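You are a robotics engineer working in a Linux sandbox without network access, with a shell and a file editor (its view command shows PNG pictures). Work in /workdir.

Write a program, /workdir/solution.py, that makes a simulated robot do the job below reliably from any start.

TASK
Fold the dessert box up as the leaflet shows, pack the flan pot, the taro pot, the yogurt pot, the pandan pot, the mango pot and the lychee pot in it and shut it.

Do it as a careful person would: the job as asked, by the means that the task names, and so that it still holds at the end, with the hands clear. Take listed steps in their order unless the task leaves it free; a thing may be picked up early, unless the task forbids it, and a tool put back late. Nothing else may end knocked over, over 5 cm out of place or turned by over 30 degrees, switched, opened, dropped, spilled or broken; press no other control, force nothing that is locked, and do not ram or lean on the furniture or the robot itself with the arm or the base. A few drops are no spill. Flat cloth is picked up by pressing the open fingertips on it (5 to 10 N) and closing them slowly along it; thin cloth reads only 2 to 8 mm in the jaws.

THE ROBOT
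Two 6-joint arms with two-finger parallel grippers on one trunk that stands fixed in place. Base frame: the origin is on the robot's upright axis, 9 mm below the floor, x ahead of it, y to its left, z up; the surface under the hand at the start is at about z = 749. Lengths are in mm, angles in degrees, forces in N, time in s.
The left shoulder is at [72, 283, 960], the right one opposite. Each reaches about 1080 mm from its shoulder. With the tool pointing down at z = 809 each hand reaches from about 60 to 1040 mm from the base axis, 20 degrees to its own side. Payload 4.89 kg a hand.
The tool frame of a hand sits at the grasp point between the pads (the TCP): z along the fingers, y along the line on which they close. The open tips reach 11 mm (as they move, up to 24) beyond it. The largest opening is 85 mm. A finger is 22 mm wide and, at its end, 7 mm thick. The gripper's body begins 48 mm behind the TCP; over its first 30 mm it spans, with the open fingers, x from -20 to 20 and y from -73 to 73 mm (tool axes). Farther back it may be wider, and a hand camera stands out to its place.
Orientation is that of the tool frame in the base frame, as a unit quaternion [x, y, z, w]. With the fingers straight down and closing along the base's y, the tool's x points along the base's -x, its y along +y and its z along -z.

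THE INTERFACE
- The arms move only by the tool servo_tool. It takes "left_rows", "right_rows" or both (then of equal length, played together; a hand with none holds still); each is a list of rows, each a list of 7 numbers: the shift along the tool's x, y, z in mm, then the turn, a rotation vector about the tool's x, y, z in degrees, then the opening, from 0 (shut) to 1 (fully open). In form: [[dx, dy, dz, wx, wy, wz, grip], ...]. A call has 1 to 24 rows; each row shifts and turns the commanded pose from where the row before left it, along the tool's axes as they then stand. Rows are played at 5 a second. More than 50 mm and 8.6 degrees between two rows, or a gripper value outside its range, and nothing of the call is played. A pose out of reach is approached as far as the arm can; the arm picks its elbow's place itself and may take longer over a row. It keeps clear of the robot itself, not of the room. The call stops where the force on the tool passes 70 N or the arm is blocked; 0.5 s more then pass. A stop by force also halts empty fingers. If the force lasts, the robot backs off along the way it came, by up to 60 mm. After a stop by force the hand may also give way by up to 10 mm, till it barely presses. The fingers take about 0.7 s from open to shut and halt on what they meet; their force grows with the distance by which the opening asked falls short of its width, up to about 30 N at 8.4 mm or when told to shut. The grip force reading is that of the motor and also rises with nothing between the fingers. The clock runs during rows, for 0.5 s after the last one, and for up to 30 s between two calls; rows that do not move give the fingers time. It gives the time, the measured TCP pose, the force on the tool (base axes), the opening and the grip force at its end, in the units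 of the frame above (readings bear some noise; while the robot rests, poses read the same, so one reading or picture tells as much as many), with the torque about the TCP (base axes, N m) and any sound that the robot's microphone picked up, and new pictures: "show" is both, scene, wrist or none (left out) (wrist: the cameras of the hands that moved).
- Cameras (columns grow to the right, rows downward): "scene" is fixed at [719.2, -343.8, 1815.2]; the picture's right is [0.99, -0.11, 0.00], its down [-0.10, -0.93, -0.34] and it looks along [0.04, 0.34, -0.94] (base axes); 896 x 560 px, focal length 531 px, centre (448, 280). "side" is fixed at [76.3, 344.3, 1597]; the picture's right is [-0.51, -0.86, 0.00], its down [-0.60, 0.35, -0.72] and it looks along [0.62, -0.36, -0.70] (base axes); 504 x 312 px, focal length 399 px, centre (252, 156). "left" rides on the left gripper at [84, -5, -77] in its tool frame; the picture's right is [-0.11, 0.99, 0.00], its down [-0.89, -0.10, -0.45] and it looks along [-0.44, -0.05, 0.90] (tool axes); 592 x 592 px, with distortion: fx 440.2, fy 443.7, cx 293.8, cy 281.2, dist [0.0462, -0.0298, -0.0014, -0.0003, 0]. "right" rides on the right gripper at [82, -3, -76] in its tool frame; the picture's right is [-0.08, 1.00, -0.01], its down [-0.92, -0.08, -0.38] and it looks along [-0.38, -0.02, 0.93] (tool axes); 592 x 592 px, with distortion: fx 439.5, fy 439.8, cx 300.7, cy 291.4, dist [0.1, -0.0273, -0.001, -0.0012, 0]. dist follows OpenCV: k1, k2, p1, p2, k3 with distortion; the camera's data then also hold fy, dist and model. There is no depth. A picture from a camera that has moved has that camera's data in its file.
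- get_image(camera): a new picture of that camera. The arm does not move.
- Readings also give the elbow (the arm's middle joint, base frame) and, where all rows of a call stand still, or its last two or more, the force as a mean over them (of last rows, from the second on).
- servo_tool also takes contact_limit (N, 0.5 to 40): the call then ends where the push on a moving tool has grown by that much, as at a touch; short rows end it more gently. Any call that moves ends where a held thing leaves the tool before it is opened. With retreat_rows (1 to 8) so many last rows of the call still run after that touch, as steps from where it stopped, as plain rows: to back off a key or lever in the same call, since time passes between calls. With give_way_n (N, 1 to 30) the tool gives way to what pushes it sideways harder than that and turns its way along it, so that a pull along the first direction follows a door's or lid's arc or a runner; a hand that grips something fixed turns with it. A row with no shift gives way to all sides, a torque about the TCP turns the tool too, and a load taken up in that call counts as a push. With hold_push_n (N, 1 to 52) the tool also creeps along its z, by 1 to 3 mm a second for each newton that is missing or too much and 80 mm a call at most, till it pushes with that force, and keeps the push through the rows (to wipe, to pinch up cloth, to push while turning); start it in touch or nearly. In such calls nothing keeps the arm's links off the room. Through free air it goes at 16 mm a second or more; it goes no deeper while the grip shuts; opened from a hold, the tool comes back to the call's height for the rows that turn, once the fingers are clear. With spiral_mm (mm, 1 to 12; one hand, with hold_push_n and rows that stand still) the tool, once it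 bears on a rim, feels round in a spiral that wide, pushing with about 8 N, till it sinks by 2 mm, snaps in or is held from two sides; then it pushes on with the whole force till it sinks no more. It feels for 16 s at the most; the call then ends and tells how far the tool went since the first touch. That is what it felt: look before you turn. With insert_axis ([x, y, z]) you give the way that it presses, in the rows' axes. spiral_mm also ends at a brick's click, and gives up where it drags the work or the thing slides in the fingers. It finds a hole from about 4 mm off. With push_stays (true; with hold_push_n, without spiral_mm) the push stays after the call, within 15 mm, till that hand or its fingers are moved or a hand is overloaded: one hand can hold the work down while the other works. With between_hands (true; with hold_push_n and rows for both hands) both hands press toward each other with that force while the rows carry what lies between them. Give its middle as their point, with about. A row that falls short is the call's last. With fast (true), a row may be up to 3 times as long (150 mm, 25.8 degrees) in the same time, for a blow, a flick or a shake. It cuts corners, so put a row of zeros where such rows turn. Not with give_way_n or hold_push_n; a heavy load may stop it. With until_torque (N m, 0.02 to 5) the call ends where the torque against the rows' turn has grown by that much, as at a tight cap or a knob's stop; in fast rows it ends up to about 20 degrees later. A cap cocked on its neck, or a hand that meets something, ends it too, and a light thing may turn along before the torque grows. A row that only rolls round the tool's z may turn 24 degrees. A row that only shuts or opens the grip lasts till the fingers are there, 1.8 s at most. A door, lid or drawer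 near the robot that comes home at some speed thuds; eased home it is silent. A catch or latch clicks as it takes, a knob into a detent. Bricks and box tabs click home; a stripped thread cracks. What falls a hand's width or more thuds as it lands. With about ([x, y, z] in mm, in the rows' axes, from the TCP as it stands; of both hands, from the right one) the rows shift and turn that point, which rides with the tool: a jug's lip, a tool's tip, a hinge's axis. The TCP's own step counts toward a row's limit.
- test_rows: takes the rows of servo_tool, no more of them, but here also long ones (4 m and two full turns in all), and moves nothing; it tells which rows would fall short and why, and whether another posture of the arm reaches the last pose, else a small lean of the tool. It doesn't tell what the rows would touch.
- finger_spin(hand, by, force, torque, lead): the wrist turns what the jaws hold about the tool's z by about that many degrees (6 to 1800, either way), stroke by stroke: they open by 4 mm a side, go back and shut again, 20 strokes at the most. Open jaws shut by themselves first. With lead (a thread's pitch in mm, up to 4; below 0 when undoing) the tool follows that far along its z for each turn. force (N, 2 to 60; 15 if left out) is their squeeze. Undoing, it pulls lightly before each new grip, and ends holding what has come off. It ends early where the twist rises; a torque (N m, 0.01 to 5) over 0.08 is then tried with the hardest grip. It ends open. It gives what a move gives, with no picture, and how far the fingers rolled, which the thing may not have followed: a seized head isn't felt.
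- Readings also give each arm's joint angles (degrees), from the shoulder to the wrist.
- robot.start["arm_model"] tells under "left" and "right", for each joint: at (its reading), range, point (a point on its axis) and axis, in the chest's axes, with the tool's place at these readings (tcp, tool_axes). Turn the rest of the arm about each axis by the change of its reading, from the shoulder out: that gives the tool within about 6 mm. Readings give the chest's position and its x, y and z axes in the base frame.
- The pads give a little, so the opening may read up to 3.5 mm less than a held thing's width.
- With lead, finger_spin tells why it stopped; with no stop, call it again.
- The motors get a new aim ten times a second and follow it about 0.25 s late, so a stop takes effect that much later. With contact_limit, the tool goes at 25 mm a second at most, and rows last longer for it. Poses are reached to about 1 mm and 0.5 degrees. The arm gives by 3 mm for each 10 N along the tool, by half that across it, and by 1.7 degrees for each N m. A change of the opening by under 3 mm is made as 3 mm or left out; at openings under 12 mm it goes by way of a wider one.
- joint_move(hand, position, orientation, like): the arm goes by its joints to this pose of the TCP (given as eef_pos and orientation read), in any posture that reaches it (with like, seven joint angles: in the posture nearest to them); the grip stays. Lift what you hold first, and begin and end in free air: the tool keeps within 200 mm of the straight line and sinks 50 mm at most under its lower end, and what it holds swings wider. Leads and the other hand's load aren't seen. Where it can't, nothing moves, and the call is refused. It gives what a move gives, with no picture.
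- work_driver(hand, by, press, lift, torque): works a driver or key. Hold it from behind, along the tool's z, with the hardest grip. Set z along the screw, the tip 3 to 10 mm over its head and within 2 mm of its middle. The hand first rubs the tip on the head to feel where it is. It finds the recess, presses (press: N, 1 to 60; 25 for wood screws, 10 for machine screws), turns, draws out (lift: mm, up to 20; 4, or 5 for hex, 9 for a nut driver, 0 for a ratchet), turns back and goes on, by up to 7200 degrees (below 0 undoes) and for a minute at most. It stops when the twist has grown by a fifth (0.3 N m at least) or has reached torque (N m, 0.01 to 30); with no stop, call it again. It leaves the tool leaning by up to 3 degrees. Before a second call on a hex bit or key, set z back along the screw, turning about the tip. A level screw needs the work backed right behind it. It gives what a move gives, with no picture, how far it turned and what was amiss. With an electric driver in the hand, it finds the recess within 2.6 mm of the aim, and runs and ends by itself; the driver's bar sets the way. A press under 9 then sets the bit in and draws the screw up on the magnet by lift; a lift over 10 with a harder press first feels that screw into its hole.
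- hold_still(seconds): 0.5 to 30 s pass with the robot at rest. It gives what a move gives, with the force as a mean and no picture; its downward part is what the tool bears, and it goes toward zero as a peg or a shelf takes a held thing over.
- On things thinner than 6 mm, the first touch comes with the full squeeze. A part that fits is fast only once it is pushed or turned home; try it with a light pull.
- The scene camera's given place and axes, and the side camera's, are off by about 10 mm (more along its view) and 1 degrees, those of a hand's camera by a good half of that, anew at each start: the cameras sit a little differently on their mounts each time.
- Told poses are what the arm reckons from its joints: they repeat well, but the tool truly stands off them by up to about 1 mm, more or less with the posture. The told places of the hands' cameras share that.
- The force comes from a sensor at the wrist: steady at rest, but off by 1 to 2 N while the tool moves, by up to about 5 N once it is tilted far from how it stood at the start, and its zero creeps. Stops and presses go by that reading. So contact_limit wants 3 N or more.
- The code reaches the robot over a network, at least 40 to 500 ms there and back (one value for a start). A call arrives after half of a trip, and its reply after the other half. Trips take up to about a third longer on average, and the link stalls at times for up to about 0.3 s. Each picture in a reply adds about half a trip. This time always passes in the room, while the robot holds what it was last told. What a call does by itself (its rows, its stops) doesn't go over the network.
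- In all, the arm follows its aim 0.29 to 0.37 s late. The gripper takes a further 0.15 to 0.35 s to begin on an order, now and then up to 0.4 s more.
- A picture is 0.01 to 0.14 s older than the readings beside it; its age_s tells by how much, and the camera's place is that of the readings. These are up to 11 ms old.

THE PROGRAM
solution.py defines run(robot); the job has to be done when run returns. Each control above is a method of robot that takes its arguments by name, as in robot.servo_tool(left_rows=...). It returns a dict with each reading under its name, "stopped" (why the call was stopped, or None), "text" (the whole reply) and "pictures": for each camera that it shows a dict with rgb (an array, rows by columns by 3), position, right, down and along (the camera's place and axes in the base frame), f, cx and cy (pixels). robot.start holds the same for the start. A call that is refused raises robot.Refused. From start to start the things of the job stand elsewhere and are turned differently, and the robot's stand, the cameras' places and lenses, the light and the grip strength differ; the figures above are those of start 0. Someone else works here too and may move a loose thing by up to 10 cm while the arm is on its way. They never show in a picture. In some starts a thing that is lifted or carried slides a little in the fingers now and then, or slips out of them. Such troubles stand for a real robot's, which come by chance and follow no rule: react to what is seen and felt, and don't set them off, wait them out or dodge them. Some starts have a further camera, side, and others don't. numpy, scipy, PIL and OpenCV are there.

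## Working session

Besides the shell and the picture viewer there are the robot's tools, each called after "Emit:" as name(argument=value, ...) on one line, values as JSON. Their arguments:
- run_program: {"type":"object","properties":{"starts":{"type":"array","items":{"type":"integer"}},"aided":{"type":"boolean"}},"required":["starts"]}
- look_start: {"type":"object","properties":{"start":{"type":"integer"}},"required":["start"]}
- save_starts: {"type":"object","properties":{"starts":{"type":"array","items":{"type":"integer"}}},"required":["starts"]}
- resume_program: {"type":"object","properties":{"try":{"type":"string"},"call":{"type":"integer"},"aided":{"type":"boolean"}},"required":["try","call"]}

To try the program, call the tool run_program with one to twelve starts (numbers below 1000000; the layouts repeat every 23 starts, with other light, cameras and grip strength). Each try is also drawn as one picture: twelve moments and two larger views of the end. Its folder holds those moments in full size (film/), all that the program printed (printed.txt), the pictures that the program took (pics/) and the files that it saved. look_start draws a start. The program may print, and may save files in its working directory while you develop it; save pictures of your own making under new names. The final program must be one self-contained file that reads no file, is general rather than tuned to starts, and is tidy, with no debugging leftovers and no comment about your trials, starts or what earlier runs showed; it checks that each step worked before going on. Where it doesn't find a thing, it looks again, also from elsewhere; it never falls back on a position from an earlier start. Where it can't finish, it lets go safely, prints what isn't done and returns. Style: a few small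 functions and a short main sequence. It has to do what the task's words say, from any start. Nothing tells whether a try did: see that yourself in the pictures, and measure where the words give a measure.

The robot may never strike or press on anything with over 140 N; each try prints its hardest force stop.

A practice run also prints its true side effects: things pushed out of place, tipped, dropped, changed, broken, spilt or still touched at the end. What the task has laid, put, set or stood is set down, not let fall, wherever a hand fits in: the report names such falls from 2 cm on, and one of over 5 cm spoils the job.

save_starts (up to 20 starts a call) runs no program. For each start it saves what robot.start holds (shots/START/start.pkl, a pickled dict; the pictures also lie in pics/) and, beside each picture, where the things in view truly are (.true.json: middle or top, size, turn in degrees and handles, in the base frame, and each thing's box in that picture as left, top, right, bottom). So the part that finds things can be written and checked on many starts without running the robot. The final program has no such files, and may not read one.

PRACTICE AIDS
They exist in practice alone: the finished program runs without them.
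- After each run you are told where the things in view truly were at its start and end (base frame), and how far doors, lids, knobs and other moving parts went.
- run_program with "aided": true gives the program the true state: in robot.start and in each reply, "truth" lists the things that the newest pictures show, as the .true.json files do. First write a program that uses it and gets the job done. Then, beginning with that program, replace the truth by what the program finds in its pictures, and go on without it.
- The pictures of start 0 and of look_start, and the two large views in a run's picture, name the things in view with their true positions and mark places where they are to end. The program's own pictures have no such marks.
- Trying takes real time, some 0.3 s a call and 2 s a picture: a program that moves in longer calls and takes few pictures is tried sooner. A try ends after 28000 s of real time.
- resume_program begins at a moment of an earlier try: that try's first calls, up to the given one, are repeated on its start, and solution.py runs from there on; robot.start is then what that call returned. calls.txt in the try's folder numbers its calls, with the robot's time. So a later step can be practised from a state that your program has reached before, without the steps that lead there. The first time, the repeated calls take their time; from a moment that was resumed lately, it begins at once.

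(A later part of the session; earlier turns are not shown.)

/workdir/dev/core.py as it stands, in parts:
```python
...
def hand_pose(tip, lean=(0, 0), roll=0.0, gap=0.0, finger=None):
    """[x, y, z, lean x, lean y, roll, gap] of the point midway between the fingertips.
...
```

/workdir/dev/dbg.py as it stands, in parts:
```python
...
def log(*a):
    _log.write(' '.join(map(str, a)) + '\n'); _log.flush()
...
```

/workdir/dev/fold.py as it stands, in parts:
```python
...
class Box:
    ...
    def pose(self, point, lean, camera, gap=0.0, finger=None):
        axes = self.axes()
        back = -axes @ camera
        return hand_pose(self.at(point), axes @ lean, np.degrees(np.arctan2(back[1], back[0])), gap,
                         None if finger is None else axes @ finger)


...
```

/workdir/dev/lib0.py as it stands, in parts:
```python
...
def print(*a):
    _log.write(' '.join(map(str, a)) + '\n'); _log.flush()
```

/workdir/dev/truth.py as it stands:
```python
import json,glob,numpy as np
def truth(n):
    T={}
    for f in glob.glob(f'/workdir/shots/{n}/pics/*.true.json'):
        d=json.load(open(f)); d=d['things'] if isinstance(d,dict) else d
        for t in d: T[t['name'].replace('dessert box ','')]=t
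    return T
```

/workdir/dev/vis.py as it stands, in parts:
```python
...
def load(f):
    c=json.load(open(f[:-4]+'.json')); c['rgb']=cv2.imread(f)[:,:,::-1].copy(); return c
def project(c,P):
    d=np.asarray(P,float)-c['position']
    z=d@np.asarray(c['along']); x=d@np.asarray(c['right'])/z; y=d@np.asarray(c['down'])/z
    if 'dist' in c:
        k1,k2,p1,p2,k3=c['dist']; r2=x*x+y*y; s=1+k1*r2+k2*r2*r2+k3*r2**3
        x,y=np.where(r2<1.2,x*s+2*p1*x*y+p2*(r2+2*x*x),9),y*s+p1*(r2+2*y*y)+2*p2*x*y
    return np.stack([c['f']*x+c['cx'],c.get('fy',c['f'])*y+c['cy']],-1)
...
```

View /workdir/tmp/a.png

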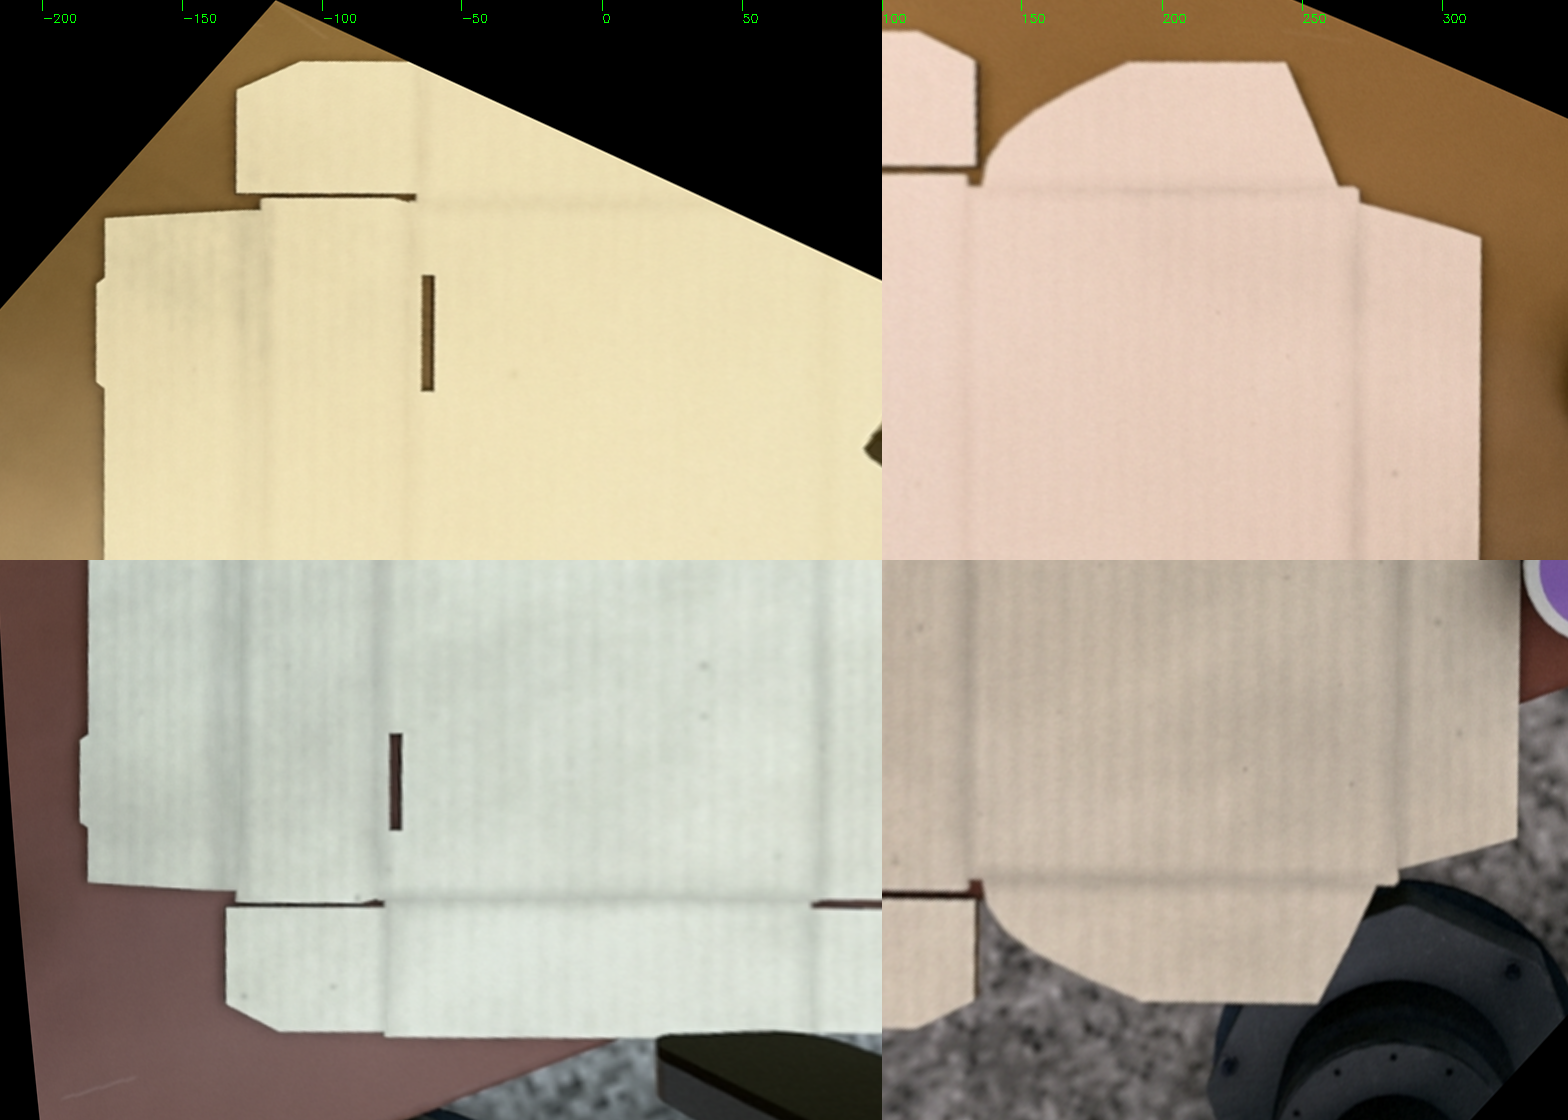

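```bash
cd /workdir && mkdir -p src && cat > src/a_geo.py <<'E'
"""Folds the dessert box over the table's edge, packs the six pots in it and shuts it."""
import warnings

import cv2
import numpy as np
from scipy import ndimage, stats
from scipy.optimize import least_squares
from scipy.spatial.transform import Rotation

HANDS = ("left", "right")
OTHER = {"left": "right", "right": "left"}
SIGN = {"left": 1, "right": -1}
U, V, UP = np.eye(3)
FULL_GAP = 85.0
CARD = 3.0
POTS = 6


class Trouble(Exception):
    """A step that could not be done."""


def need(condition, complaint):
    if not condition:
        raise Trouble(complaint)


# ---------------------------------------------------------------- geometry

def unit(v):
    return v / np.maximum(np.linalg.norm(v, axis=-1, keepdims=True), 1e-9)


def heading(deg):
    a = np.radians(deg)
    return np.stack([np.cos(a), np.sin(a), 0 * a], -1)


def bearing(v):
    return np.degrees(np.arctan2(v[1], v[0]))


def wrapped(deg):
    return (deg + 180) % 360 - 180


def apart(a, b):
    """Distance as seen from above."""
    return np.linalg.norm(a[..., :2] - b[..., :2], axis=-1)


def turn(rotvec_deg):
    return Rotation.from_rotvec(rotvec_deg, degrees=True).as_matrix()


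def swung(hinge, out, angle, reach, behind=0.0):
    """The point `reach` from a hinge and `behind` a panel that has been folded up by `angle`."""
    c, s = heading(angle)[:2]
    return hinge + (reach * c + behind * s) * out + (reach * s - behind * c) * UP


class Frame:
    """Axes that lie on the table top."""

    def __init__(self, origin, yaw):
        self.origin, self.yaw = np.array(origin, float), yaw
        self.axes = turn(yaw * UP)

    def at(self, point):
        return self.origin + point @ self.axes.T

    def local(self, point):
        return (point - self.origin) @ self.axes


class Box(Frame):
    """Centred on the box's floor, U across it and V toward the lid. w and d are half its width and depth."""

    def __init__(self, origin, yaw, w, d, h):
        super().__init__(origin, yaw)
        self.w, self.d, self.h = w, d, h
        self.lid, self.flap = 2 * d - 10, h - 9.5

    def placed(self, point, at, yaw):
        """The same box turned to `yaw`, with its `point` lying on `at`."""
        return Box(at - turn(yaw * UP) @ point, yaw, self.w, self.d, self.h)

    def facing(self, direction):
        return max((U, -U, V, -V), key=lambda axis: self.axes @ axis @ direction)

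    def side(self, hand):
        return self.facing(SIGN[hand] * V)

    def near(self):
        return self.facing(-U)

    def outline(self, part):
        """One half of the rim of a part of the flat blank, or of the finished tray."""
        w, d, h = self.w, self.d, self.h
        front, ear, lid, wing = -d - 2 * h - 4.8, 3.5 - d - 0.6 * w, d + h + self.lid, w + h - 10.5
        corners = {
            "front": [(0, front), (w - 5.5, front), (w - 3, ear - 3)],
            "sides": [(w + 3, ear), (w + h - 11, ear), (w + h - 1.5, ear + 21), (w + h - 1.5, 3.5 - d), (w + h, 3.5 - d),
                      (w + h, d - 3.5), (w + h - 1.5, d - 3.5), (w + h - 1.5, d + 33)],
            "lid": [(w, d + h + 5), (wing, d + h + 0.42 * self.lid), (wing, lid - 25), (w - 3.5, lid - 7), (w - 8, lid),
                    (w - 20, lid + self.flap), (0, lid + self.flap)],
            "tray": [(0, -d - 1.5), (w + 1.5, -d - 1.5), (w + 1.5, d - 20)]}[part]
        return np.array([(u, v, h + 1.5 if part == "tray" else CARD) for u, v in corners])

    def shape(self):
        """The whole flat blank as a polygon on the table."""
        half = np.vstack([self.outline(part) for part in FLAT])
        return self.at(np.vstack([half, half[::-1] * MIRROR]))


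FLAT = ("front", "sides", "lid")
MIRROR = np.array([-1, 1, 1])
MIDDLE = 55 * V
E
cat > src/c_see.py <<'E'


# ---------------------------------------------------------------- seeing

CELL, CORNER = 2.0, np.array([380.0, -900.0, 0.0])
GRID = CORNER + CELL * np.stack(np.meshgrid(range(400), range(900), 0, indexing="ij"), -1)[:, :, 0]


class View:
    """A hand camera's picture with the fingers masked. `mount` corrects the camera's told place and turn."""

    def __init__(self, picture, hand, pose, mount):
        self.picture, self.hand, self.mount = picture, hand, mount
        self.rgb = picture["rgb"].astype(np.float32) + 4
        tcp, axes = tcp_of(pose)
        for side in (-1, 1):
            finger = [(x, side * y, z) for x in (-22, 22) for y, z in ((pose[6] / 2 - 5, 17), (pose[6] / 2 + 17, 17), (20, -60), (85, -60))]
            hull = cv2.convexHull(self.pixels(tcp + finger @ axes.T).astype(np.int32))
            cv2.fillConvexPoly(self.rgb, hull, (np.nan,) * 3)

    def place(self):
        axes = np.column_stack([self.picture[k] for k in ("right", "down", "along")])
        return self.picture["position"] + axes @ self.mount[:3], axes @ turn(self.mount[3:])

    def pixels(self, points):
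        at, axes = self.place()
        rays, lens = (points - at) @ axes, self.picture
        x, y = np.moveaxis(rays[..., :2] / np.maximum(rays[..., 2:], 1), -1, 0)
        k1, k2, p1, p2, k3 = lens["dist"]
        r2 = np.minimum(x * x + y * y, 1.2)
        bulge = 1 + r2 * (k1 + r2 * (k2 + r2 * k3)) + 2 * (p1 * y + p2 * x).clip(-0.1, 0.1)
        return np.stack([lens["cx"] + lens["f"] * (x * bulge + p2 * r2), lens["cy"] + lens["fy"] * (y * bulge + p1 * r2)], -1)

    def colours(self, points):
        """The colours seen at a 2D array of points, NaN where they are out of sight."""
        return cv2.remap(self.rgb, self.pixels(points).astype(np.float32), None, cv2.INTER_LINEAR,
                         borderMode=cv2.BORDER_CONSTANT, borderValue=(np.nan,) * 3)

    def rims(self, points, outward, reach):
        """How far outward of each point bright gives way to dark, NaN where it doesn't within `reach`."""
        steps = np.linspace(-reach, reach, 61)
        bright = self.colours(points[:, None] + steps[:, None] * outward[:, None]).min(-1)
        drop = -ndimage.gaussian_filter1d(bright, 2.5, order=1)
        best = np.nan_to_num(drop).argmax(1)
        rows, around = np.arange(len(best)), np.pad(bright, ((0, 0), (10, 10)), "edge")
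        clear = (around[rows, best] > 1.35 * around[rows, best + 20]) & (abs(steps[best]) < 0.9 * reach)
        return np.where(clear & np.isfinite(bright).all(1), steps[best], np.nan)


def mosaic(layers, reduce=np.nanmedian):
    with warnings.catch_warnings():
        warnings.simplefilter("ignore")
        return reduce(list(layers), 0)


def filled(polygons):
    mask = np.zeros(GRID.shape[:2], np.uint8)
    for polygon in polygons:
        cv2.fillPoly(mask, [((polygon - CORNER)[:, 1::-1] / CELL).round().astype(np.int32)], 1)
    return mask > 0


def distance_from(mask):
    return CELL * ndimage.distance_transform_edt(~mask)


def rim_points(box, parts):
    """Points along these parts' rims, and the outward direction at each."""
    points, outward = [], []
    for part in parts:
        corners, typical = box.outline(part), TYPICAL.outline(part)
        for a, b, length in zip(corners, corners[1:], apart(typical[:-1], typical[1:])):
            for k in np.linspace(0, 1, int(length / 8) + 1)[1:-1]:
                points.append(a + k * (b - a))
                outward.append((b[1] - a[1], a[0] - b[0], 0))
    points, outward = (np.vstack([x, x * MIRROR]) for x in (points, outward))
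    return box.at(points), unit(outward) @ box.axes.T


def rim_offsets(view, box, parts, reach):
    """The silhouette of these parts as the view should show it, and how far outward it is really seen."""
    points, outward = rim_points(box, parts)
    points[np.sum((view.place()[0] - points) * outward, 1) > 0, 2] = box.origin[2]
    return points, outward, view.rims(points, outward, reach)


def fit_box(views, box, parts, reaches, free):
    """Lays the box's outline on the rims seen. `free` says how far each of these may give: the box's
    x, y, z and yaw, its three sizes and the two cameras' mounts. Also gives the share of the rim found."""
    mounts = {view.hand: view.mount for view in views}
    first = np.hstack([box.origin, box.yaw, box.w, box.d, box.h, *mounts.values()])
    give = np.pad(free, (0, 19))[:len(first)]
    change = np.zeros(np.count_nonzero(give))

    def changed(by):
        values = first.copy()
        values[give > 0] += by * give[give > 0]
        for mount, new in zip(mounts.values(), values[7:].reshape(-1, 6)):
            mount[:] = new
        return Box(values[:3], *values[3:7])

    def misses(by):
        points, outward = rim_points(changed(by), parts)
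        result = [0.3 * by]
        for view, found, rays, drop in sightings:
            at, axes = view.place()
            rays = rays @ axes.T
            seen = at + rays * ((points[found, 2] - drop - at[2]) / rays[:, 2])[:, None]
            result.append(np.sum((seen - points[found]) * outward[found], 1))
        return np.hstack(result)

    for reach in reaches:
        sightings = []
        for view in views:
            points, outward, offsets = rim_offsets(view, box, parts, reach)
            found, (at, axes) = np.isfinite(offsets), view.place()
            drop = rim_points(box, parts)[0][:, 2] - points[:, 2]
            sightings.append((view, found, (points + offsets[:, None] * outward - at)[found] @ axes, drop[found]))
        change = least_squares(misses, change, loss="cauchy", f_scale=reach / 8, ftol=1e-4).x
        box = changed(change)
    return box, np.any([abs(rim_offsets(view, box, parts, 4)[2]) < 1.5 for view in views], 0).mean()


def spot_blank(views, level, size):
    """The likeliest pose of the flat blank, either way round, by a bright band inside its rim and a dark one outside."""
    seen = mosaic(np.log(view.colours(GRID[::2, ::2] + level * UP).min(-1)) for view in views)
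    seen = np.nan_to_num(seen - np.nanmedian(seen))
    centre, best = GRID[200, 450] + level * UP, []
    for yaw in range(0, 360, 5):
        inside = filled([size.placed(MIDDLE, centre, yaw).shape()])[20:381:2, 270:631:2]
        bands = [mask & (distance_from(~mask) < 12) for mask in (inside, ~inside)]
        score = cv2.filter2D(seen, -1, bands[0] / bands[0].sum() - bands[1] / bands[1].sum(), borderType=cv2.BORDER_CONSTANT)
        best.append((score.max(), yaw, GRID[::2, ::2].reshape(-1, 3)[score.argmax()] + level * UP))
    _, yaw, at = max(best)
    return [size.placed(MIDDLE, at, yaw + flip) for flip in (0, 180)]


TYPICAL = Box([0, 0, 0], 0, 98, 76, 55)
E
cat > dev/off.py <<'E'
import sys,glob,pickle,time
sys.path.insert(0,'/workdir/dev')
exec(open('/workdir/src/a_geo.py').read())
import os
if os.path.exists('/workdir/src/b_arms.py'): exec(open('/workdir/src/b_arms.py').read())
else:
    import core
    tcp_of=core.tcp_of; hand_pose=core.hand_pose
exec(open('/workdir/src/c_see.py').read())
np.set_printoptions(precision=2,suppress=True,linewidth=220)
def data(n,run='031'):
    return pickle.load(open(f'/workdir/runs/{run}_start{n}/data.pkl','rb'))
def old_views(n,d):
    s=pickle.load(open(f'/workdir/shots/{n}/start.pkl','rb'))
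    mounts={h:np.zeros(6) for h in HANDS}; out=[]
    for t,h,p in d['shots']:
        if h=='scene': continue
        A=lambda q: np.column_stack([q[k] for k in ('right','down','along')])
        q=s['pictures'][h]; R0=Rotation.from_quat(s[h+'_orientation']).as_matrix()
        R=A(p)@A(q).T@R0; tcp=p['position']+A(p)@A(q).T@(np.array(s[h+'_eef_pos'])-q['position'])
        v=View(p,h,hand_pose(tcp+11*R[:,2],roll=bearing(-R[:,0]),gap=85),mounts[h]); v.tag=t; out.append(v)
    return out,mounts
def true_size(T):
    P=lambda n: np.array(T[n]['pivot'])
    a=P('lid flap')-P('inner wall'); W,D=T['dessert box']['size'][:2]
    c=np.mean([P('left side'),P('right side'),P('back wall'),P('front wall'),T['dessert box']['centre']],0)
    return c,bearing(a)-90,W/2,D/2,(np.linalg.norm(a)-2*D+10-6.3)/2
E
cat > tmp/t1.py <<'E'
exec(open('dev/off.py').read())
res={}
for n in (0,3,9,13,15,19,21,24):
    d=data(n); vs,m=old_views(n,d); sv=[v for v in vs if v.tag=='survey']; t0=time.time()
    c,yaw,w,dd,h=true_size(d['T'])
    def show(tag,b,s=0): print('  ',tag,b.origin-[c[0],c[1],d['touch']-2.3],f'{wrapped(b.yaw-yaw):.2f}',np.array([b.w-w,b.d-dd,b.h-h]),f'{s:.2f} t={time.time()-t0:.1f}')
    print(n,w,dd,round(h,1))
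    cands=spot_blank(sv,740,TYPICAL); show('spot',cands[0])
    fits=[fit_box(sv,b,FLAT,(30,15,8),[30,30,10,10,10,10,5]) for b in cands]
    for f in fits: show('fit',*f)
    b=max(fits,key=lambda f:f[1])[0]; b.origin[2]=d['touch']-2.3
    use=[v for v in vs if v.tag in('survey','low')]
    b,s=fit_box(use,b,FLAT,(15,8,4,4),[30,30,0,10,10,10,5]+[4,4,4,.5,.5,.5]*2); show('cal',b,s); print('    ',m)
    off=np.array([rim_offsets(v,b,FLAT,5)[2] for v in use]); k=off.shape[1]//2
    res[n]=mosaic(np.vstack([off[:,:k],off[:,k:]]))
    if n==3:
        cv2.imwrite('tmp/a.png',np.hstack([np.nan_to_num(v.rgb,nan=255)[:,:,::-1]*.7+v.picture['rgb'][:,:,::-1]*.3 for v in vs[8:10]]))
P=rim_points(TYPICAL,FLAT)[0]
np.set_printoptions(precision=1)
for i in range(k): print(P[i,:2],np.array([r[i] for r in res.values()]))
E
python3 tmp/t1.py
```

```text
0 106.0 74.0 52.3
   spot [ 4.79 -7.92 -9.38] 1.34 [-8.    2.    2.72] 0.00 t=0.6
   fit [ 0.47 -5.56  0.45] 0.11 [ 0.18  0.55 -0.61] 0.89 t=0.9
   fit [  42.93 -120.29    0.39] -179.14 [-7.85 -2.33  2.5 ] 0.47 t=0.9
   cal [ 0.2 -0.8  0. ] 0.01 [ 0.04  0.38 -0.3 ] 0.95 t=1.4
     {'left': array([ 1.87, -6.43, -1.94, -0.22, -0.27, -0.23]), 'right': array([ 3.32, -0.79,  6.52, -0.32,  0.42, -0.07])}
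3 94.0 80.5 50.9
   spot [-2.3  -1.77  8.82] 0.78 [ 4.   -4.5   4.06] 0.00 t=0.6
   fit [-0.16 -4.2  -5.54] -0.34 [ 3.18 -1.66 -0.57] 0.84 t=1.0
   fit [ -62.87 -118.96    1.03] -178.25 [ 1.56  0.09 -0.41] 0.52 t=1.0
   cal [1.   1.42 0.  ] -0.09 [ 0.38  0.66 -1.11] 0.89 t=1.4
     {'left': array([ 1.64, -0.34, -7.02,  0.09,  0.26, -0.04]), 'right': array([-0.34, -0.04,  8.12, -0.22,  0.45, -0.44])}
9 103.0 79.0 60.2
   spot [ 15.25 -13.84   1.42] -2.14 [-5.   -3.   -5.19] 0.00 t=0.6
   fit [3.49 0.01 3.06] 0.01 [ 0.2   0.64 -1.61] 0.93 t=1.0
   fit [  31.32 -130.5     0.68] 177.67 [-2.31 -0.37 -0.41] 0.46 t=1.0
   cal [0.32 0.64 0.  ] 0.07 [ 0.31  0.26 -0.25] 0.94 t=1.5
     {'left': array([ 2.67, -1.55,  7.05,  0.01, -0.36, -0.23]), 'right': array([ 8.71, -0.18, -2.48,  0.04, -0.37, -0.13])}
13 98.5 78.0 51.2
   spot [ 2.75  2.45 -4.68] 1.28 [-0.5  -2.    3.84] 0.00 t=0.6
   fit [2.24 3.6  2.1 ] 0.75 [1.03 0.55 1.35] 0.78 t=1.0
   fit [ -74.06 -101.79   -1.31] -177.61 [-1.7   0.4   2.59] 0.39 t=1.0
   cal [0.55 1.97 0.  ] -0.02 [-0.59  0.57  0.06] 0.80 t=1.5
     {'left': array([-2.92, -0.23, -9.21, -0.  ,  0.12, -0.69]), 'right': array([ 1.84, -1.04, 19.87, -0.16,  0.64,  0.73])}
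15 101.5 78.5 53.5
   spot [-5.25 -3.95  3.12] 2.50 [-3.5  -2.5   1.54] 0.00 t=0.6
   fit [-2.71 -7.12 -3.56] 0.04 [ 0.35 -2.6  -0.53] 0.81 t=0.9
   fit [ -77.65 -108.48   -3.82] -176.81 [-0.66 -3.   -0.97] 0.42 t=0.9
   cal [-1.22  0.75  0.  ] -0.14 [-0.17  0.48 -1.33] 0.83 t=1.4
     {'left': array([ 2.58, -1.55,  0.72,  0.34,  0.54, -0.01]), 'right': array([-2.11, -0.15,  5.31, -0.07,  0.74, -0.2 ])}
19 94.5 79.5 56.4
   spot [ 5.15 -5.07 -1.88] -0.61 [ 3.5  -3.5  -1.36] 0.00 t=0.6
   fit [-0.77 -6.04  6.16] -0.11 [ 1.12  1.09 -0.34] 0.81 t=0.9
   fit [-77.06 -96.36   4.71] 177.27 [-0.64 -6.1   1.3 ] 0.36 t=0.9
   cal [2.52 2.26 0.  ] -0.05 [-0.84  0.41  0.36] 0.85 t=1.5
     {'left': array([ 2.44, -6.27,  8.76,  0.32,  0.09, -0.4 ]), 'right': array([-7.8 ,  1.62, -8.41, -0.74, -0.86, -0.13])}
21 98.0 74.5 52.3
   spot [-4.44 -9.25 -6.48] 0.54 [0.   1.5  2.66] 0.00 t=0.6
   fit [-2.03  7.11  7.39] -0.11 [-0.44 -1.42 -1.21] 0.97 t=1.0
   fit [ 52.9  115.99   9.47] 177.06 [-1.23 -1.26 -0.92] 0.50 t=1.0
   cal [-0.46 -1.12  0.  ] -0.16 [-0.21  0.49 -1.02] 0.89 t=1.5
     {'left': array([ 3.04, -1.87,  4.66, -0.16,  0.1 ,  0.34]), 'right': array([ 1.79, -6.42,  1.48,  0.68, -0.31, -0.28])}
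24 102.0 73.5 55.8
   spot [ 1.21 -0.01  1.92] -2.00 [-4.    2.5  -0.85] 0.00 t=0.6
   fit [ 0.4  -1.69  0.83] -0.72 [-0.77  0.27 -1.12] 0.85 t=1.0
   fit [  13.37 -121.37    0.48] -179.27 [-3.12 -2.57  1.84] 0.47 t=1.0
   cal [-0.08  0.88  0.  ] 0.04 [-0.6   0.15 -0.24] 0.93 t=1.4
     {'left': array([ -4.24,  -3.08, -10.89,   0.13,   0.13,  -0.09]), 'right': array([-0.53,  1.05,  1.37,  0.05, -0.37, -0.28])}
[   8.4 -190.8] [-1.2 -0.3 -0.8 -2.7 -0.2 -2.8 -0.7 -2.8]
[  16.8 -190.8] [-1.4 -0.3 -0.6 -2.8 -0.3 -2.8 -0.4 -2.8]
[  25.2 -190.8] [-1.4 -0.3 -0.8 -2.8 -0.2 -2.8 -0.6 -2.8]
[  33.6 -190.8] [-1.4 -0.2 -0.5 -2.8 -0.3 -2.8 -0.7 -2.7]
[  42.  -190.8] [1.7 2.7 2.4 0.2 2.8 0.2 2.5 0.2]
[  50.5 -190.8] [1.7 2.7 2.4 0.2 2.7 0.2 2.5 0.2]
[  58.9 -190.8] [1.6 2.7 2.3 0.  2.7 0.2 2.3 0.2]
[  67.3 -190.8] [2.5 2.4 2.2 0.2 2.7 0.  2.5 0.2]
[  75.7 -190.8] [-0.5 -0.5 -0.8 -2.9 -0.3 -2.8 -0.5 -2.8]
[  84.1 -190.8] [-0.5 -0.5 -0.8 -2.8 -0.2 -2.8 -0.3 -2.8]
[  92.9 -182.7] [ 0.2 -0.3 -0.2  0.  -0.2  0.  -0.3  0.3]
[  93.2 -174.7] [ 0.2 -0.2 -0.1  0.2 -0.2  0.2 -0.1  0.2]
[  93.6 -166.6] [ 0.2 -0.2  0.   0.3  0.   0.2 -0.1  0.2]
[  93.9 -158.5] [ 0.2 -0.2  0.   0.3  0.   0.5 -0.1  0.5]
[  94.3 -150.4] [0.2 0.  0.2 0.3 0.  0.7 0.  0.7]
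[  94.6 -142.4] [ 0.2  0.   0.2  0.3  0.   0.7 -0.1  0.5]
[ 109.2 -131.3] [1.2 0.3 0.1 0.  0.7 0.2 0.5 0. ]
[ 117.4 -131.3] [1.2 0.3 0.3 0.  0.5 0.2 0.5 0. ]
[ 125.6 -131.3] [1.3 0.3 0.2 0.  0.5 0.  0.2 0.2]
[ 133.8 -131.3] [ 1.   0.2  0.   0.   0.6  0.   0.3 -0.2]
[ 146.8 -120.8] [-0.2  0.2 -0.3 -0.2 -0.2  0.2  0.4 -0.3]
[ 151.5 -100.9] [-0.3  0.  -0.2 -0.3 -0.2 -0.2 -0.2 -0.3]
[151.5 -91.4] [-0.3  0.  -0.1 -0.3 -0.2 -0.3 -0.2 -0.3]
[151.5 -82. ] [-0.3  0.  -0.1 -0.3 -0.3 -0.3 -0.1 -0.5]
[153.  -64.4] [ 0.2  0.2  0.2  0.   0.3  0.   0.3 -0.2]
[153.  -56.4] [0.2 0.4 0.3 0.  0.3 0.  0.2 0. ]
[153.  -48.3] [0.  0.3 0.2 0.2 0.1 0.  0.2 0. ]
[153.  -40.3] [0.  0.5 0.3 0.  0.2 0.2 0.3 0. ]
[153.  -32.2] [0.3 0.2 0.2 0.2 0.2 0.1 0.3 0. ]
[153.  -24.2] [0.1 0.3 0.2 0.  0.3 0.2 0.3 0.1]
[153.  -16.1] [0.1 0.2 0.3 0.1 0.2 0.2 0.3 0.2]
[153.   -8.1] [0.  0.2 0.4 0.1 0.2 0.2 0.2 0.2]
[153.   0.] [0.2 0.2 0.2 0.  0.2 0.  0.2 0.2]
[153.    8.1] [0.1 0.2 0.2 0.  0.2 0.  0.2 0.2]
[153.   16.1] [0.2 0.2 0.3 0.2 0.2 0.  0.2 0.3]
[153.   24.2] [0.2 0.2 0.7 0.  0.2 0.2 0.2 0.1]
[153.   32.2] [0.2 0.3 0.3 0.  0.3 0.3 0.3 0.1]
[153.   40.3] [0.3 0.2 0.  0.  0.1 0.2 0.2 0.2]
[153.   48.3] [0.2 0.  0.5 0.  0.2 0.3 0.2 0.2]
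[153.   56.4] [ 0.3  0.   0.2 -0.2  0.1  0.2  0.3  0.2]
[153.   64.4] [ 0.3  0.1  0.2 -0.1  0.1  0.1  0.3  0.2]
[151.5  81.6] [-0.1 -0.2  0.  -0.3 -0.3 -0.3 -0.2 -0.3]
[151.5  90.8] [-0.2 -0.3  0.  -0.3 -0.3 -0.2 -0.1 -0.1]
[151.5  99.9] [-0.2 -0.2 -0.2 -0.3 -0.4 -0.3  0.   0. ]
[103.6 142.8] [1.6 1.5 1.3 2.5 2.7 1.3 1.7 1. ]
[109.1 149.7] [3.8 4.2 3.5 4.2 4.1 3.5 4.2 3.7]
[114.7 156.5] [3.9 4.2 4.  4.2 3.9 3.7 4.2 4.2]
[120.2 163.3] [3.8 4.2 4.2 4.2 3.9 4.  3.9 4.2]
[125.8 170.1] [3.2 3.1 3.6 3.7 3.2 4.2 3.4 3.3]
[131.4 177. ] [2.2 1.8 2.5 2.1 1.8 3.2 1.7 2.2]
[136.9 183.8] [-0.  -0.   1.   0.1  0.3  0.7 -0.2  0.2]
[142.5 198.8] [-1.7 -1.7 -1.3 -1.8 -1.8 -1.9 -1.9 -1.5]
[142.5 207. ] [-1.6 -1.7 -1.3 -2.  -1.5 -1.7 -1.7 -1.7]
[142.5 215.2] [-1.8 -1.7 -1.  -2.  -1.7 -1.6 -2.  -1.5]
[142.5 223.4] [-1.6 -1.7 -1.3 -2.  -1.2 -1.7 -1.5 -1.7]
[142.5 231.6] [-1.5 -1.8 -1.3 -1.9 -1.6 -1.8 -1.8 -1.7]
[142.5 239.8] [-1.8 -1.7 -1.2 -1.9 -1.5 -1.7 -2.  -1.7]
[134.5 251. ] [-1.3 -1.5 -2.5 -1.9 -2.8 -1.5 -1.7 -0.8]
[126.5 254. ] [-0.9 -1.2 -2.3 -1.3 -2.2 -1.2 -1.8 -0.7]
[118.5 257. ] [-0.5 -0.5 -1.8 -1.  -1.8 -0.7 -1.5 -0.5]
[110.5 260. ] [-0.6 -0.8 -1.5 -0.8 -1.5 -0.3 -1.3 -0.3]
[102.5 263. ] [-0.4  0.1 -1.3 -0.6 -1.3 -0.1 -1.   0. ]
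[ 87.6 282.1] [-0.3 -1.2 -0.6 -0.7 -1.2 -0.3 -1.5 -0.3]
[ 85.2 291.2] [-0.2 -1.  -0.5 -0.7 -0.3 -0.3 -1.2 -0.2]
[ 82.8 300.3] [-0.5 -0.8 -0.5 -0.3 -0.8 -0.3 -1.3 -0.4]
[ 80.4 309.4] [-0.3 -0.9 -0.7 -0.7 -0.9 -0.2 -1.2 -0.3]
[ 69.3 318.5] [0.2 2.2 0.2 0.2 0.2 0.2 0.3 0.2]
[ 60.7 318.5] [0.3 2.3 0.2 0.2 0.  0.2 0.2 0.2]
[ 52.  318.5] [0.2 2.3 0.2 0.2 0.  0.2 0.3 0.3]
[ 43.3 318.5] [0.2 2.5 0.  0.2 0.2 0.3 0.3 0.3]
[ 34.7 318.5] [0.4 2.5 0.2 0.2 0.2 0.1 0.3 0.3]
[ 26.  318.5] [0.2 2.3 0.2 0.2 0.2 0.5 0.2 0.3]
[ 17.3 318.5] [0.2 2.2 0.2 0.2 0.2 0.3 0.2 0.2]
[  8.7 318.5] [0.3 2.7 0.2 0.2 0.2 0.2 0.3 0.2][ WARN:0@3.545] global loadsave.cpp:1063 imwrite_ Unsupported depth image for selected encoder is fallbacked to CV_8U.
```

View /workdir/tmp/a.png

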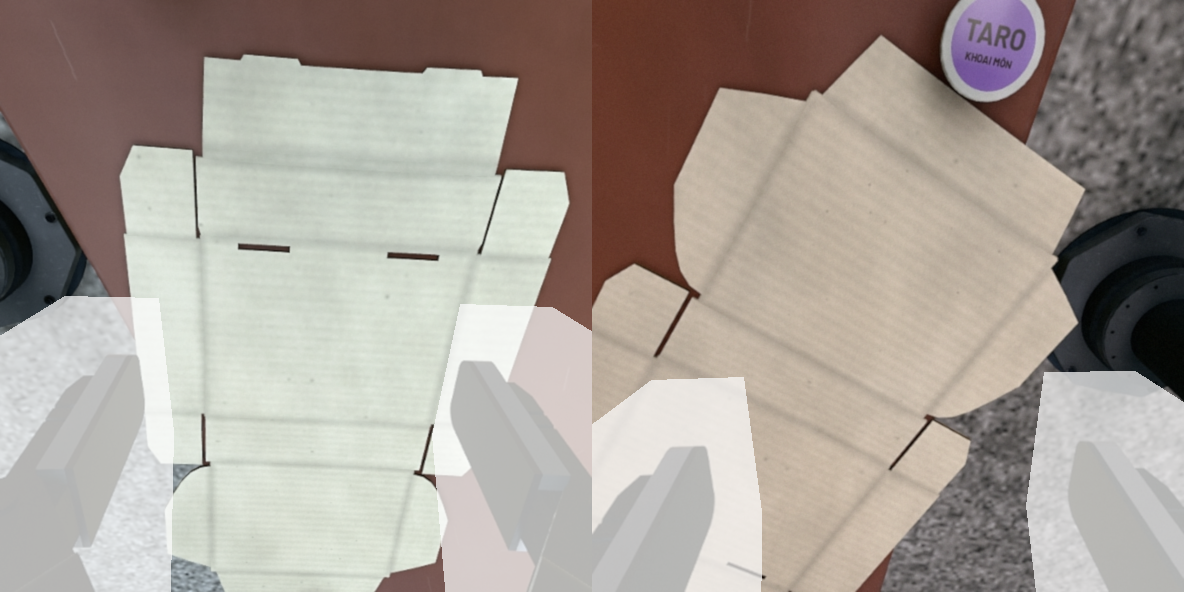

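```bash
cd /workdir && python3 - <<'E'
import re
s=open('src/a_geo.py').read()
a=s.index('        front, ear, lid, wing =');b=s.index('            "tray"')
s=s[:a]+'''        front, ear, back, lid = -d - 2 * h - 3, 3.5 - d - 0.6 * w, d + h, d + h + self.lid
        corners = {
            "front": [(0, front), (0.38 * w, front), (0.4 * w, front - 3), (0.71 * w, front - 3), (0.73 * w, front),
                      (w - 5.5, front), (w - 3, ear - 3)],
            "sides": [(w + 3, ear), (w + h - 11, ear), (w + h - 2, ear + 21), (w + h - 2, 3.5 - d), (w + h, 3.5 - d),
                      (w + h, d - 3.5), (w + h - 2, d - 3.5), (w + h - 2, d + 33)],
            "lid": [(w + 14, back + 14), (w + h - 12.4, back + 0.42 * self.lid), (w + h - 12.4, lid - 26),
                    (w - 3.5, lid - 7), (w - 8.5, lid), (w - 20.5, lid + self.flap), (0, lid + self.flap)],
'''+s[b:]
open('src/a_geo.py','w').write(s)
s=open('src/c_see.py').read()
s=s.replace('for x in (-22, 22)','for x in (-19, 19)')
open('src/c_see.py','w').write(s)
s=open('tmp/t1.py').read()
s=s.replace('[4,4,4,.5,.5,.5]','[4,4,8,.5,.5,.5]').replace("; show('spot',cands[0])","").replace("    for f in fits: show('fit',*f)\n","").replace('range(k):','range(0,k,2):')
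open('tmp/t1.py','w').write(s)
E
python3 tmp/t1.py 2>/dev/null; cat > tmp/t2.py <<'E'
import sys; sys.path.insert(0,'dev')
from truth import *
np.set_printoptions(precision=2,suppress=True,linewidth=220)
R=[]
for n in range(40):
    T=truth(n)
    try:
        P=lambda n,k='pivot': np.array(T[n][k],float)
        a=P('lid flap')-P('inner wall'); a/=np.linalg.norm(a); u=np.array([a[1],-a[0],0]); c=P('dessert box','centre')
        v=lambda n,k='pivot':(P(n,k)-c)@a
        uu=lambda n,k='pivot':abs((P('left '+n,k)-P('right '+n,k))@u)/2
        W,D=T['dessert box']['size'][:2]
        H=(v('lid flap')-v('inner wall')-2*D+10-6.3)/2
        R.append([W,D,H,v('lid')-D/2-H,v('lid flap')-1.5*D-H,-v('wall top')-D/2-H,-v('inner wall')-D/2-H,2*(v('inner wall')-v('inner wall','centre'))-H,2*(v('lid flap','centre')-v('lid flap'))-H,2*(uu('side','centre')-W/2)-H,uu('side')-W/2,uu('lid wing')-W/2,v('back wall')-D/2,-v('front wall')-D/2])
    except KeyError: pass
R=np.array(R); print(len(R)); print(R.mean(0)); print(R.std(0))
X=np.c_[R[:,:3]-R[:,:3].mean(0)]; print(np.linalg.lstsq(X,R[:,3:]-R[:,3:].mean(0),rcond=None)[0])
E
python3 tmp/t2.py
```

```text
0 106.0 74.0 52.3
   cal [ 0.54 -1.1   0.  ] -0.07 [ 0.09  0.34 -0.31] 1.00 t=1.5
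     {'left': array([ 3.77, -4.61, -0.96, -0.12, -0.36, -0.18]), 'right': array([ 1.85, -0.66,  6.3 , -0.32,  0.53, -0.06])}
3 94.0 80.5 50.9
   cal [0.95 1.62 0.  ] -0.07 [ 0.05  0.76 -0.58] 1.00 t=1.4
     {'left': array([ 1.82, -0.94, -6.45,  0.03,  0.22, -0.03]), 'right': array([ 0.14,  0.12,  8.35, -0.21,  0.41, -0.49])}
9 103.0 79.0 60.2
   cal [0.05 1.38 0.  ] -0.02 [-0.06  0.1   0.21] 0.99 t=1.4
     {'left': array([ 1.87, -0.52,  7.56,  0.19, -0.28, -0.13]), 'right': array([ 4.81, -1.24, -2.17, -0.1 , -0.  , -0.05])}
13 98.5 78.0 51.2
   cal [0.49 1.64 0.  ] 0.01 [-0.17  0.65 -0.26] 1.00 t=1.5
     {'left': array([-2.96, -0.03, -9.23,  0.01,  0.14, -0.69]), 'right': array([ 1.81, -1.22, 19.92, -0.18,  0.62,  0.7 ])}
15 101.5 78.5 53.5
   cal [-0.45  1.11  0.  ] 0.03 [-0.39  0.4  -0.83] 1.00 t=1.4
     {'left': array([ 2.71, -1.59,  0.73,  0.34,  0.54, -0.03]), 'right': array([-2.06, -0.44,  5.32, -0.08,  0.73, -0.19])}
19 94.5 79.5 56.4
   cal [2.05 1.97 0.  ] -0.04 [-0.42  0.56  0.1 ] 1.00 t=1.5
     {'left': array([ 2.6 , -6.12,  8.45,  0.35,  0.05, -0.38]), 'right': array([-11.31,   2.3 ,  -9.75,  -0.65,  -0.31,   0.18])}
21 98.0 74.5 52.3
   cal [-0.73 -1.37  0.  ] -0.10 [-0.42  0.49 -0.51] 1.00 t=1.5
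     {'left': array([ 3.32, -2.32,  3.73, -0.15,  0.07,  0.34]), 'right': array([ 2.44, -6.43,  1.81,  0.67, -0.39, -0.3 ])}
24 102.0 73.5 55.8
   cal [-0.16  1.47  0.  ] 0.03 [-0.17  0.39 -0.43] 1.00 t=1.4
     {'left': array([ -5.07,  -4.05, -12.03,   0.12,   0.19,  -0.06]), 'right': array([-0.56,  0.34,  2.05, -0.06, -0.37, -0.27])}
[   9.3 -189. ] [ 0.   0.   0.   0.   0.  -0.2 -0.2 -0.3]
[  27.9 -189. ] [ 0.  -0.2 -0.1 -0.2  0.  -0.2 -0.3 -0.1]
[  59.5 -192. ] [ 0.  -0.2  0.   0.  -0.2 -0.2 -0.2 -0.1]
[  92.9 -179.9] [ 0.2 -0.2  0.  -0.2  0.2  0.   0.   0. ]
[  93.8 -161.7] [0.2 0.  0.3 0.  0.2 0.2 0.1 0.2]
[  94.6 -143.4] [0.2 0.1 0.5 0.  0.2 0.5 0.2 0.3]
[ 117.4 -131.3] [0.1 0.2 0.2 0.2 0.3 0.2 0.3 0. ]
[ 133.8 -131.3] [-0.2  0.   0.   0.2  0.3  0.2  0.2  0. ]
[ 151.  -100.9] [-0.1  0.2  0.1  0.   0.2  0.2  0.2  0. ]
[151. -82.] [-0.2  0.1  0.1  0.2  0.   0.   0.2  0. ]
[153.  -56.4] [ 0.1  0.  -0.2  0.   0.   0.  -0.1 -0.2]
[153.  -40.3] [ 0.   0.2  0.  -0.2  0.   0.1  0.1  0. ]
[153.  -24.2] [-0.1  0.2  0.   0.  -0.1  0.   0.  -0. ]
[153.   -8.1] [ 0.   0.2  0.2  0.   0.   0.   0.  -0.2]
[153.    8.1] [ 0.   0.  -0.1 -0.2 -0.1  0.  -0.1  0. ]
[153.   24.2] [ 0.   0.  -0.   0.  -0.2  0.   0.2 -0.2]
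[153.   40.3] [-0.2 -0.1 -0.3 -0.2 -0.2  0.   0.   0. ]
[153.   56.4] [ 0.  -0.2 -0.  -0.2 -0.2 -0.1  0.   0. ]
[151.   81.6] [ 0.1  0.   0.2  0.  -0.2  0.   0.2  0. ]
[151.   99.9] [0.2 0.  0.  0.  0.  0.2 0.2 0.2]
[121.5 160.2] [1.5 1.2 2.7 1.2 1.7 2.5 1.3 1.6]
[131.1 175.4] [1.2 1.2 2.2 1.1 1.5 2.3 0.8 1.5]
[140.6 198.7] [-0.2 -0.2  0.   0.  -0.5 -0.2 -0.3  0. ]
[140.6 214.8] [-0.2  0.   0.  -0.2 -0.2 -0.2 -0.3  0.2]
[140.6 230.9] [-0.2 -0.2 -0.5 -0.3 -0.5 -0.2 -0.3 -0.2]
[132.9 250.2] [ 0.  -0.7 -1.1 -0.8 -0.8 -1.  -0.2  0.2]
[117.5 256.5] [ 0.  -0.3 -0.7 -0.5 -0.5 -0.7 -0.3  0. ]
[102.2 262.8] [-0.1 -0.3 -0.5 -0.7 -0.5 -0.2 -0.4 -0.2]
[ 84.7 291.2] [-0.3 -0.5 -0.3 -0.7 -0.5 -0.4 -0.3 -0.3]
[ 79.9 309.4] [-0.5 -0.3 -0.5 -0.7 -0.5 -0.3 -0.5 -0.3]
[ 60.3 318.5] [0.  1.3 0.4 0.3 0.2 0.5 0.3 0.2]
[ 43.1 318.5] [0.2 1.2 0.2 0.3 0.2 0.4 0.3 0.3]
[ 25.8 318.5] [0.2 1.  0.5 0.2 0.2 0.2 0.2 0.3]
[  8.6 318.5] [0.2 1.3 0.5 0.3 0.2 0.2 0.4 0.2]
0
nan
nan/workdir/tmp/t2.py:16: RuntimeWarning: Mean of empty slice.
  R=np.array(R); print(len(R)); print(R.mean(0)); print(R.std(0))
numpy/_core/_methods.py:144: RuntimeWarning: invalid value encountered in scalar divide
  ret = ret.dtype.type(ret / rcount)
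numpy/_core/_methods.py:222: RuntimeWarning: Degrees of freedom <= 0 for slice
  ret = _var(a, axis=axis, dtype=dtype, out=out, ddof=ddof,
numpy/_core/_methods.py:180: RuntimeWarning: invalid value encountered in divide
  arrmean = um.true_divide(arrmean, div, out=arrmean,
numpy/_core/_methods.py:214: RuntimeWarning: invalid value encountered in scalar divide
  ret = ret.dtype.type(ret / rcount)
Traceback (most recent call last):
  File "/workdir/tmp/t2.py", line 17, in <module>
    X=np.c_[R[:,:3]-R[:,:3].mean(0)]; print(np.linalg.lstsq(X,R[:,3:]-R[:,3:].mean(0),rcond=None)[0])
            ~^^^^^^
IndexError: too many indices for array: array is 1-dimensional, but 2 were indexed
```

```bash
cd /workdir && sed -i 's/for n in range(40):/import pickle\nfor n in (0,3,9,13,15,19,21,24):/; s/T=truth(n)/T=pickle.load(open(f"runs\/031_start{n}\/data.pkl","rb"))["T"]/' tmp/t2.py && echo 'print(R)' >> tmp/t2.py && python3 tmp/t2.py; cat runs/031_start0/log.txt; grep -h "dessert box" runs/031_start0/printed.txt | head
```

```text
8
[199.38 154.38  54.07  -0.31 -10.19  -0.27   6.49  -1.17  -9.15   0.2    0.12  -4.38   0.13  -0.05]
[7.84 5.15 2.97 0.42 0.6  0.37 0.6  1.01 1.4  0.38 0.2  0.23 0.46 0.49]
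[[ 0.04  0.05 -0.05 -0.05 -0.02 -0.09  0.01  0.    0.02  0.02 -0.05]
 [-0.   -0.02 -0.01  0.02 -0.1   0.05  0.    0.03  0.02 -0.03 -0.01]
 [-0.02 -0.16  0.08  0.16  0.07  0.36  0.05 -0.01  0.02 -0.09  0.05]]
[[212.   148.    52.28   0.53  -9.28  -0.74   5.58   0.21 -10.55   0.72  -0.06  -4.17   0.95  -0.32]
 [188.   161.    50.94  -0.42 -10.32  -0.07   6.62  -1.55  -8.75   0.13   0.41  -4.31   0.27   0.62]
 [206.   158.    60.19   0.08 -10.62  -0.13   6.92  -0.54  -7.25   0.75   0.37  -4.24  -0.15  -0.36]
 [197.   156.    51.16  -0.35  -9.75  -0.35   6.05  -1.16  -9.55   0.05   0.2   -4.8    0.01  -0.8 ]
 [203.   157.    53.46  -0.75 -10.14  -0.75   6.44  -3.47 -10.66  -0.45   0.11  -4.19  -0.09  -0.09]
 [189.   159.    56.36  -0.91 -11.38   0.5    7.68  -1.05  -6.68   0.34  -0.01  -4.3   -0.63   0.78]
 [196.   149.    52.34  -0.27  -9.71  -0.27   6.01  -0.49 -10.29  -0.1    0.18  -4.75   0.65  -0.25]
 [204.   147.    55.85  -0.35 -10.29  -0.35   6.59  -1.28  -9.46   0.13  -0.23  -4.26   0.05   0.05]]
#24 touch l [-0.2  0.7  2.3] e[0. 0. 0.] F[-0.1  0.   1.2]
stopped in row 8 (left hand): the force on the tool changed by as much as was asked; the commanded pose now lies on the row's line, as far along as the tool got
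#25 press l [-0.2  0.8  2. ] e[-0.   0.1 12.7] F[ 5.9 -5.2 24.8]
```

```bash
cd /workdir && cat > tmp/t2.py <<'E'
import pickle,numpy as np
np.set_printoptions(precision=2,suppress=True,linewidth=220)
R=[]
for n in (0,3,9,13,15,19,21,24):
        T=pickle.load(open(f"runs/031_start{n}/data.pkl","rb"))["T"]
        P=lambda n,k='pivot': np.array(T[n][k],float)
        a=P('lid flap')-P('inner wall'); a/=np.linalg.norm(a); u=np.array([a[1],-a[0],0]); c=np.mean([P('left side'),P('right side'),P('back wall'),P('front wall'),T['dessert box']['centre']],0)
        v=lambda n,k='pivot':(P(n,k)-c)@a
        vv=lambda n,k='pivot':(v('left '+n,k)+v('right '+n,k))/2
        W,D=T['dessert box']['size'][:2]
        H=(v('lid flap')-v('inner wall')-2*D+10-6.3)/2
        R.append([W,D,H,vv('front ear')+D/2,vv('back ear')-D/2,2*(vv('front ear')-vv('front ear','centre'))-.3*W,2*(vv('back ear','centre')-vv('back ear')),T['flan pot']['size'][0],T['flan pot']['size'][2]])
R=np.array(R); print(R); print(R.mean(0)); print(R.std(0))
E
python3 tmp/t2.py
```

```text
[[212.   148.    52.28   3.45  -3.2    0.91  57.87  47.    24.  ]
 [188.   161.    50.94   3.65  -3.09   1.4   56.08  50.    25.  ]
 [206.   158.    60.19   3.35  -3.23  -0.41  59.23  47.    22.  ]
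 [197.   156.    51.16   3.85  -3.34   0.31  56.61  50.    24.  ]
 [203.   157.    53.46   3.48  -3.41   0.5   59.2   49.    23.  ]
 [189.   159.    56.36   3.41  -3.55   0.79  58.26  48.    25.  ]
 [196.   149.    52.34   3.16  -3.38   0.23  57.7   51.    24.  ]
 [204.   147.    55.85   2.79  -3.18  -0.79  58.54  53.    23.  ]]
[199.38 154.38  54.07   3.39  -3.3    0.37  57.94  49.38  23.75]
[7.84 5.15 2.97 0.3  0.14 0.66 1.06 1.93 0.97]
```

```bash
cd /workdir && cat > tmp/t3.py <<'E'
exec(open('dev/off.py').read())
R=[];ims=[]
for n in (0,3,9,13,15,19,21,24):
    d=data(n); vs,m=old_views(n,d)
    c,yaw,w,dd,h=true_size(d['T']); b=Box([*c[:2],d['touch']-2.3],yaw,w,dd,h)
    use=[v for v in vs if v.tag in('survey','low')]
    b,s=fit_box(use,b,FLAT,(15,8,4,4),[30,30,0,10,10,10,5]+[4,4,8,.5,.5,.5]*2)
    def crease(p,across):
        t=np.arange(-15,15.01,.25); al=np.cross(UP,across)
        pts=b.at(p+t[:,None,None]*across+np.arange(-28,28,1.)[None,:,None]*al+3*UP)
        pr=[np.log(v.colours(pts)[...,2]).mean(1) for v in use]
        pr=[q for q in pr if np.isfinite(q).all()]
        q=ndimage.gaussian_filter1d(np.mean(pr,0),10,order=2)[35:-35]
        return t[35:-35][q.argmax()]
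    R.append([crease(-b.d*V,V),crease(b.d*V,V),crease(-(b.d+b.h+3)*V,V),crease((b.d+b.h)*V,V),crease((b.d+b.h+b.lid)*V,V),crease(b.w*U,U),crease(-b.w*U,-U),*b.local(c)[:2],b.w-w,b.d-dd,b.h-h])
R=np.array(R); print(R); print(np.median(R,0))
E
python3 tmp/t3.py
```

```text
[[ 0.    0.    4.25  0.5  -0.25  0.   -0.5   0.18 -1.39  0.1   0.29 -0.33]
 [ 1.75  1.25  5.75  1.75  0.25  0.   -0.5   0.    1.87  0.04  0.75 -0.57]
 [ 1.    1.5   5.25  1.75  0.25  0.   -0.5   0.35  1.33 -0.06  0.11  0.21]
 [ 2.5   1.25  6.25  1.5  -0.25 -0.25 -0.25 -0.55  1.58 -0.19  0.63 -0.24]
 [ 1.75  1.75  6.    1.75  0.25  0.75  0.   -1.02  0.61 -0.4   0.41 -0.84]
 [ 2.75  1.75  6.25  2.25  0.    0.    0.    0.33  2.83 -0.4   0.55  0.1 ]
 [ 1.25  1.    5.25  1.75 -0.25 -0.5   1.    0.06  1.54 -0.43  0.48 -0.5 ]
 [ 1.5   0.75  5.5   0.75  0.    0.   -0.5   0.02  1.5  -0.18  0.39 -0.45]]
[ 1.62  1.25  5.62  1.75  0.    0.   -0.38  0.04  1.52 -0.19  0.45 -0.39]
```

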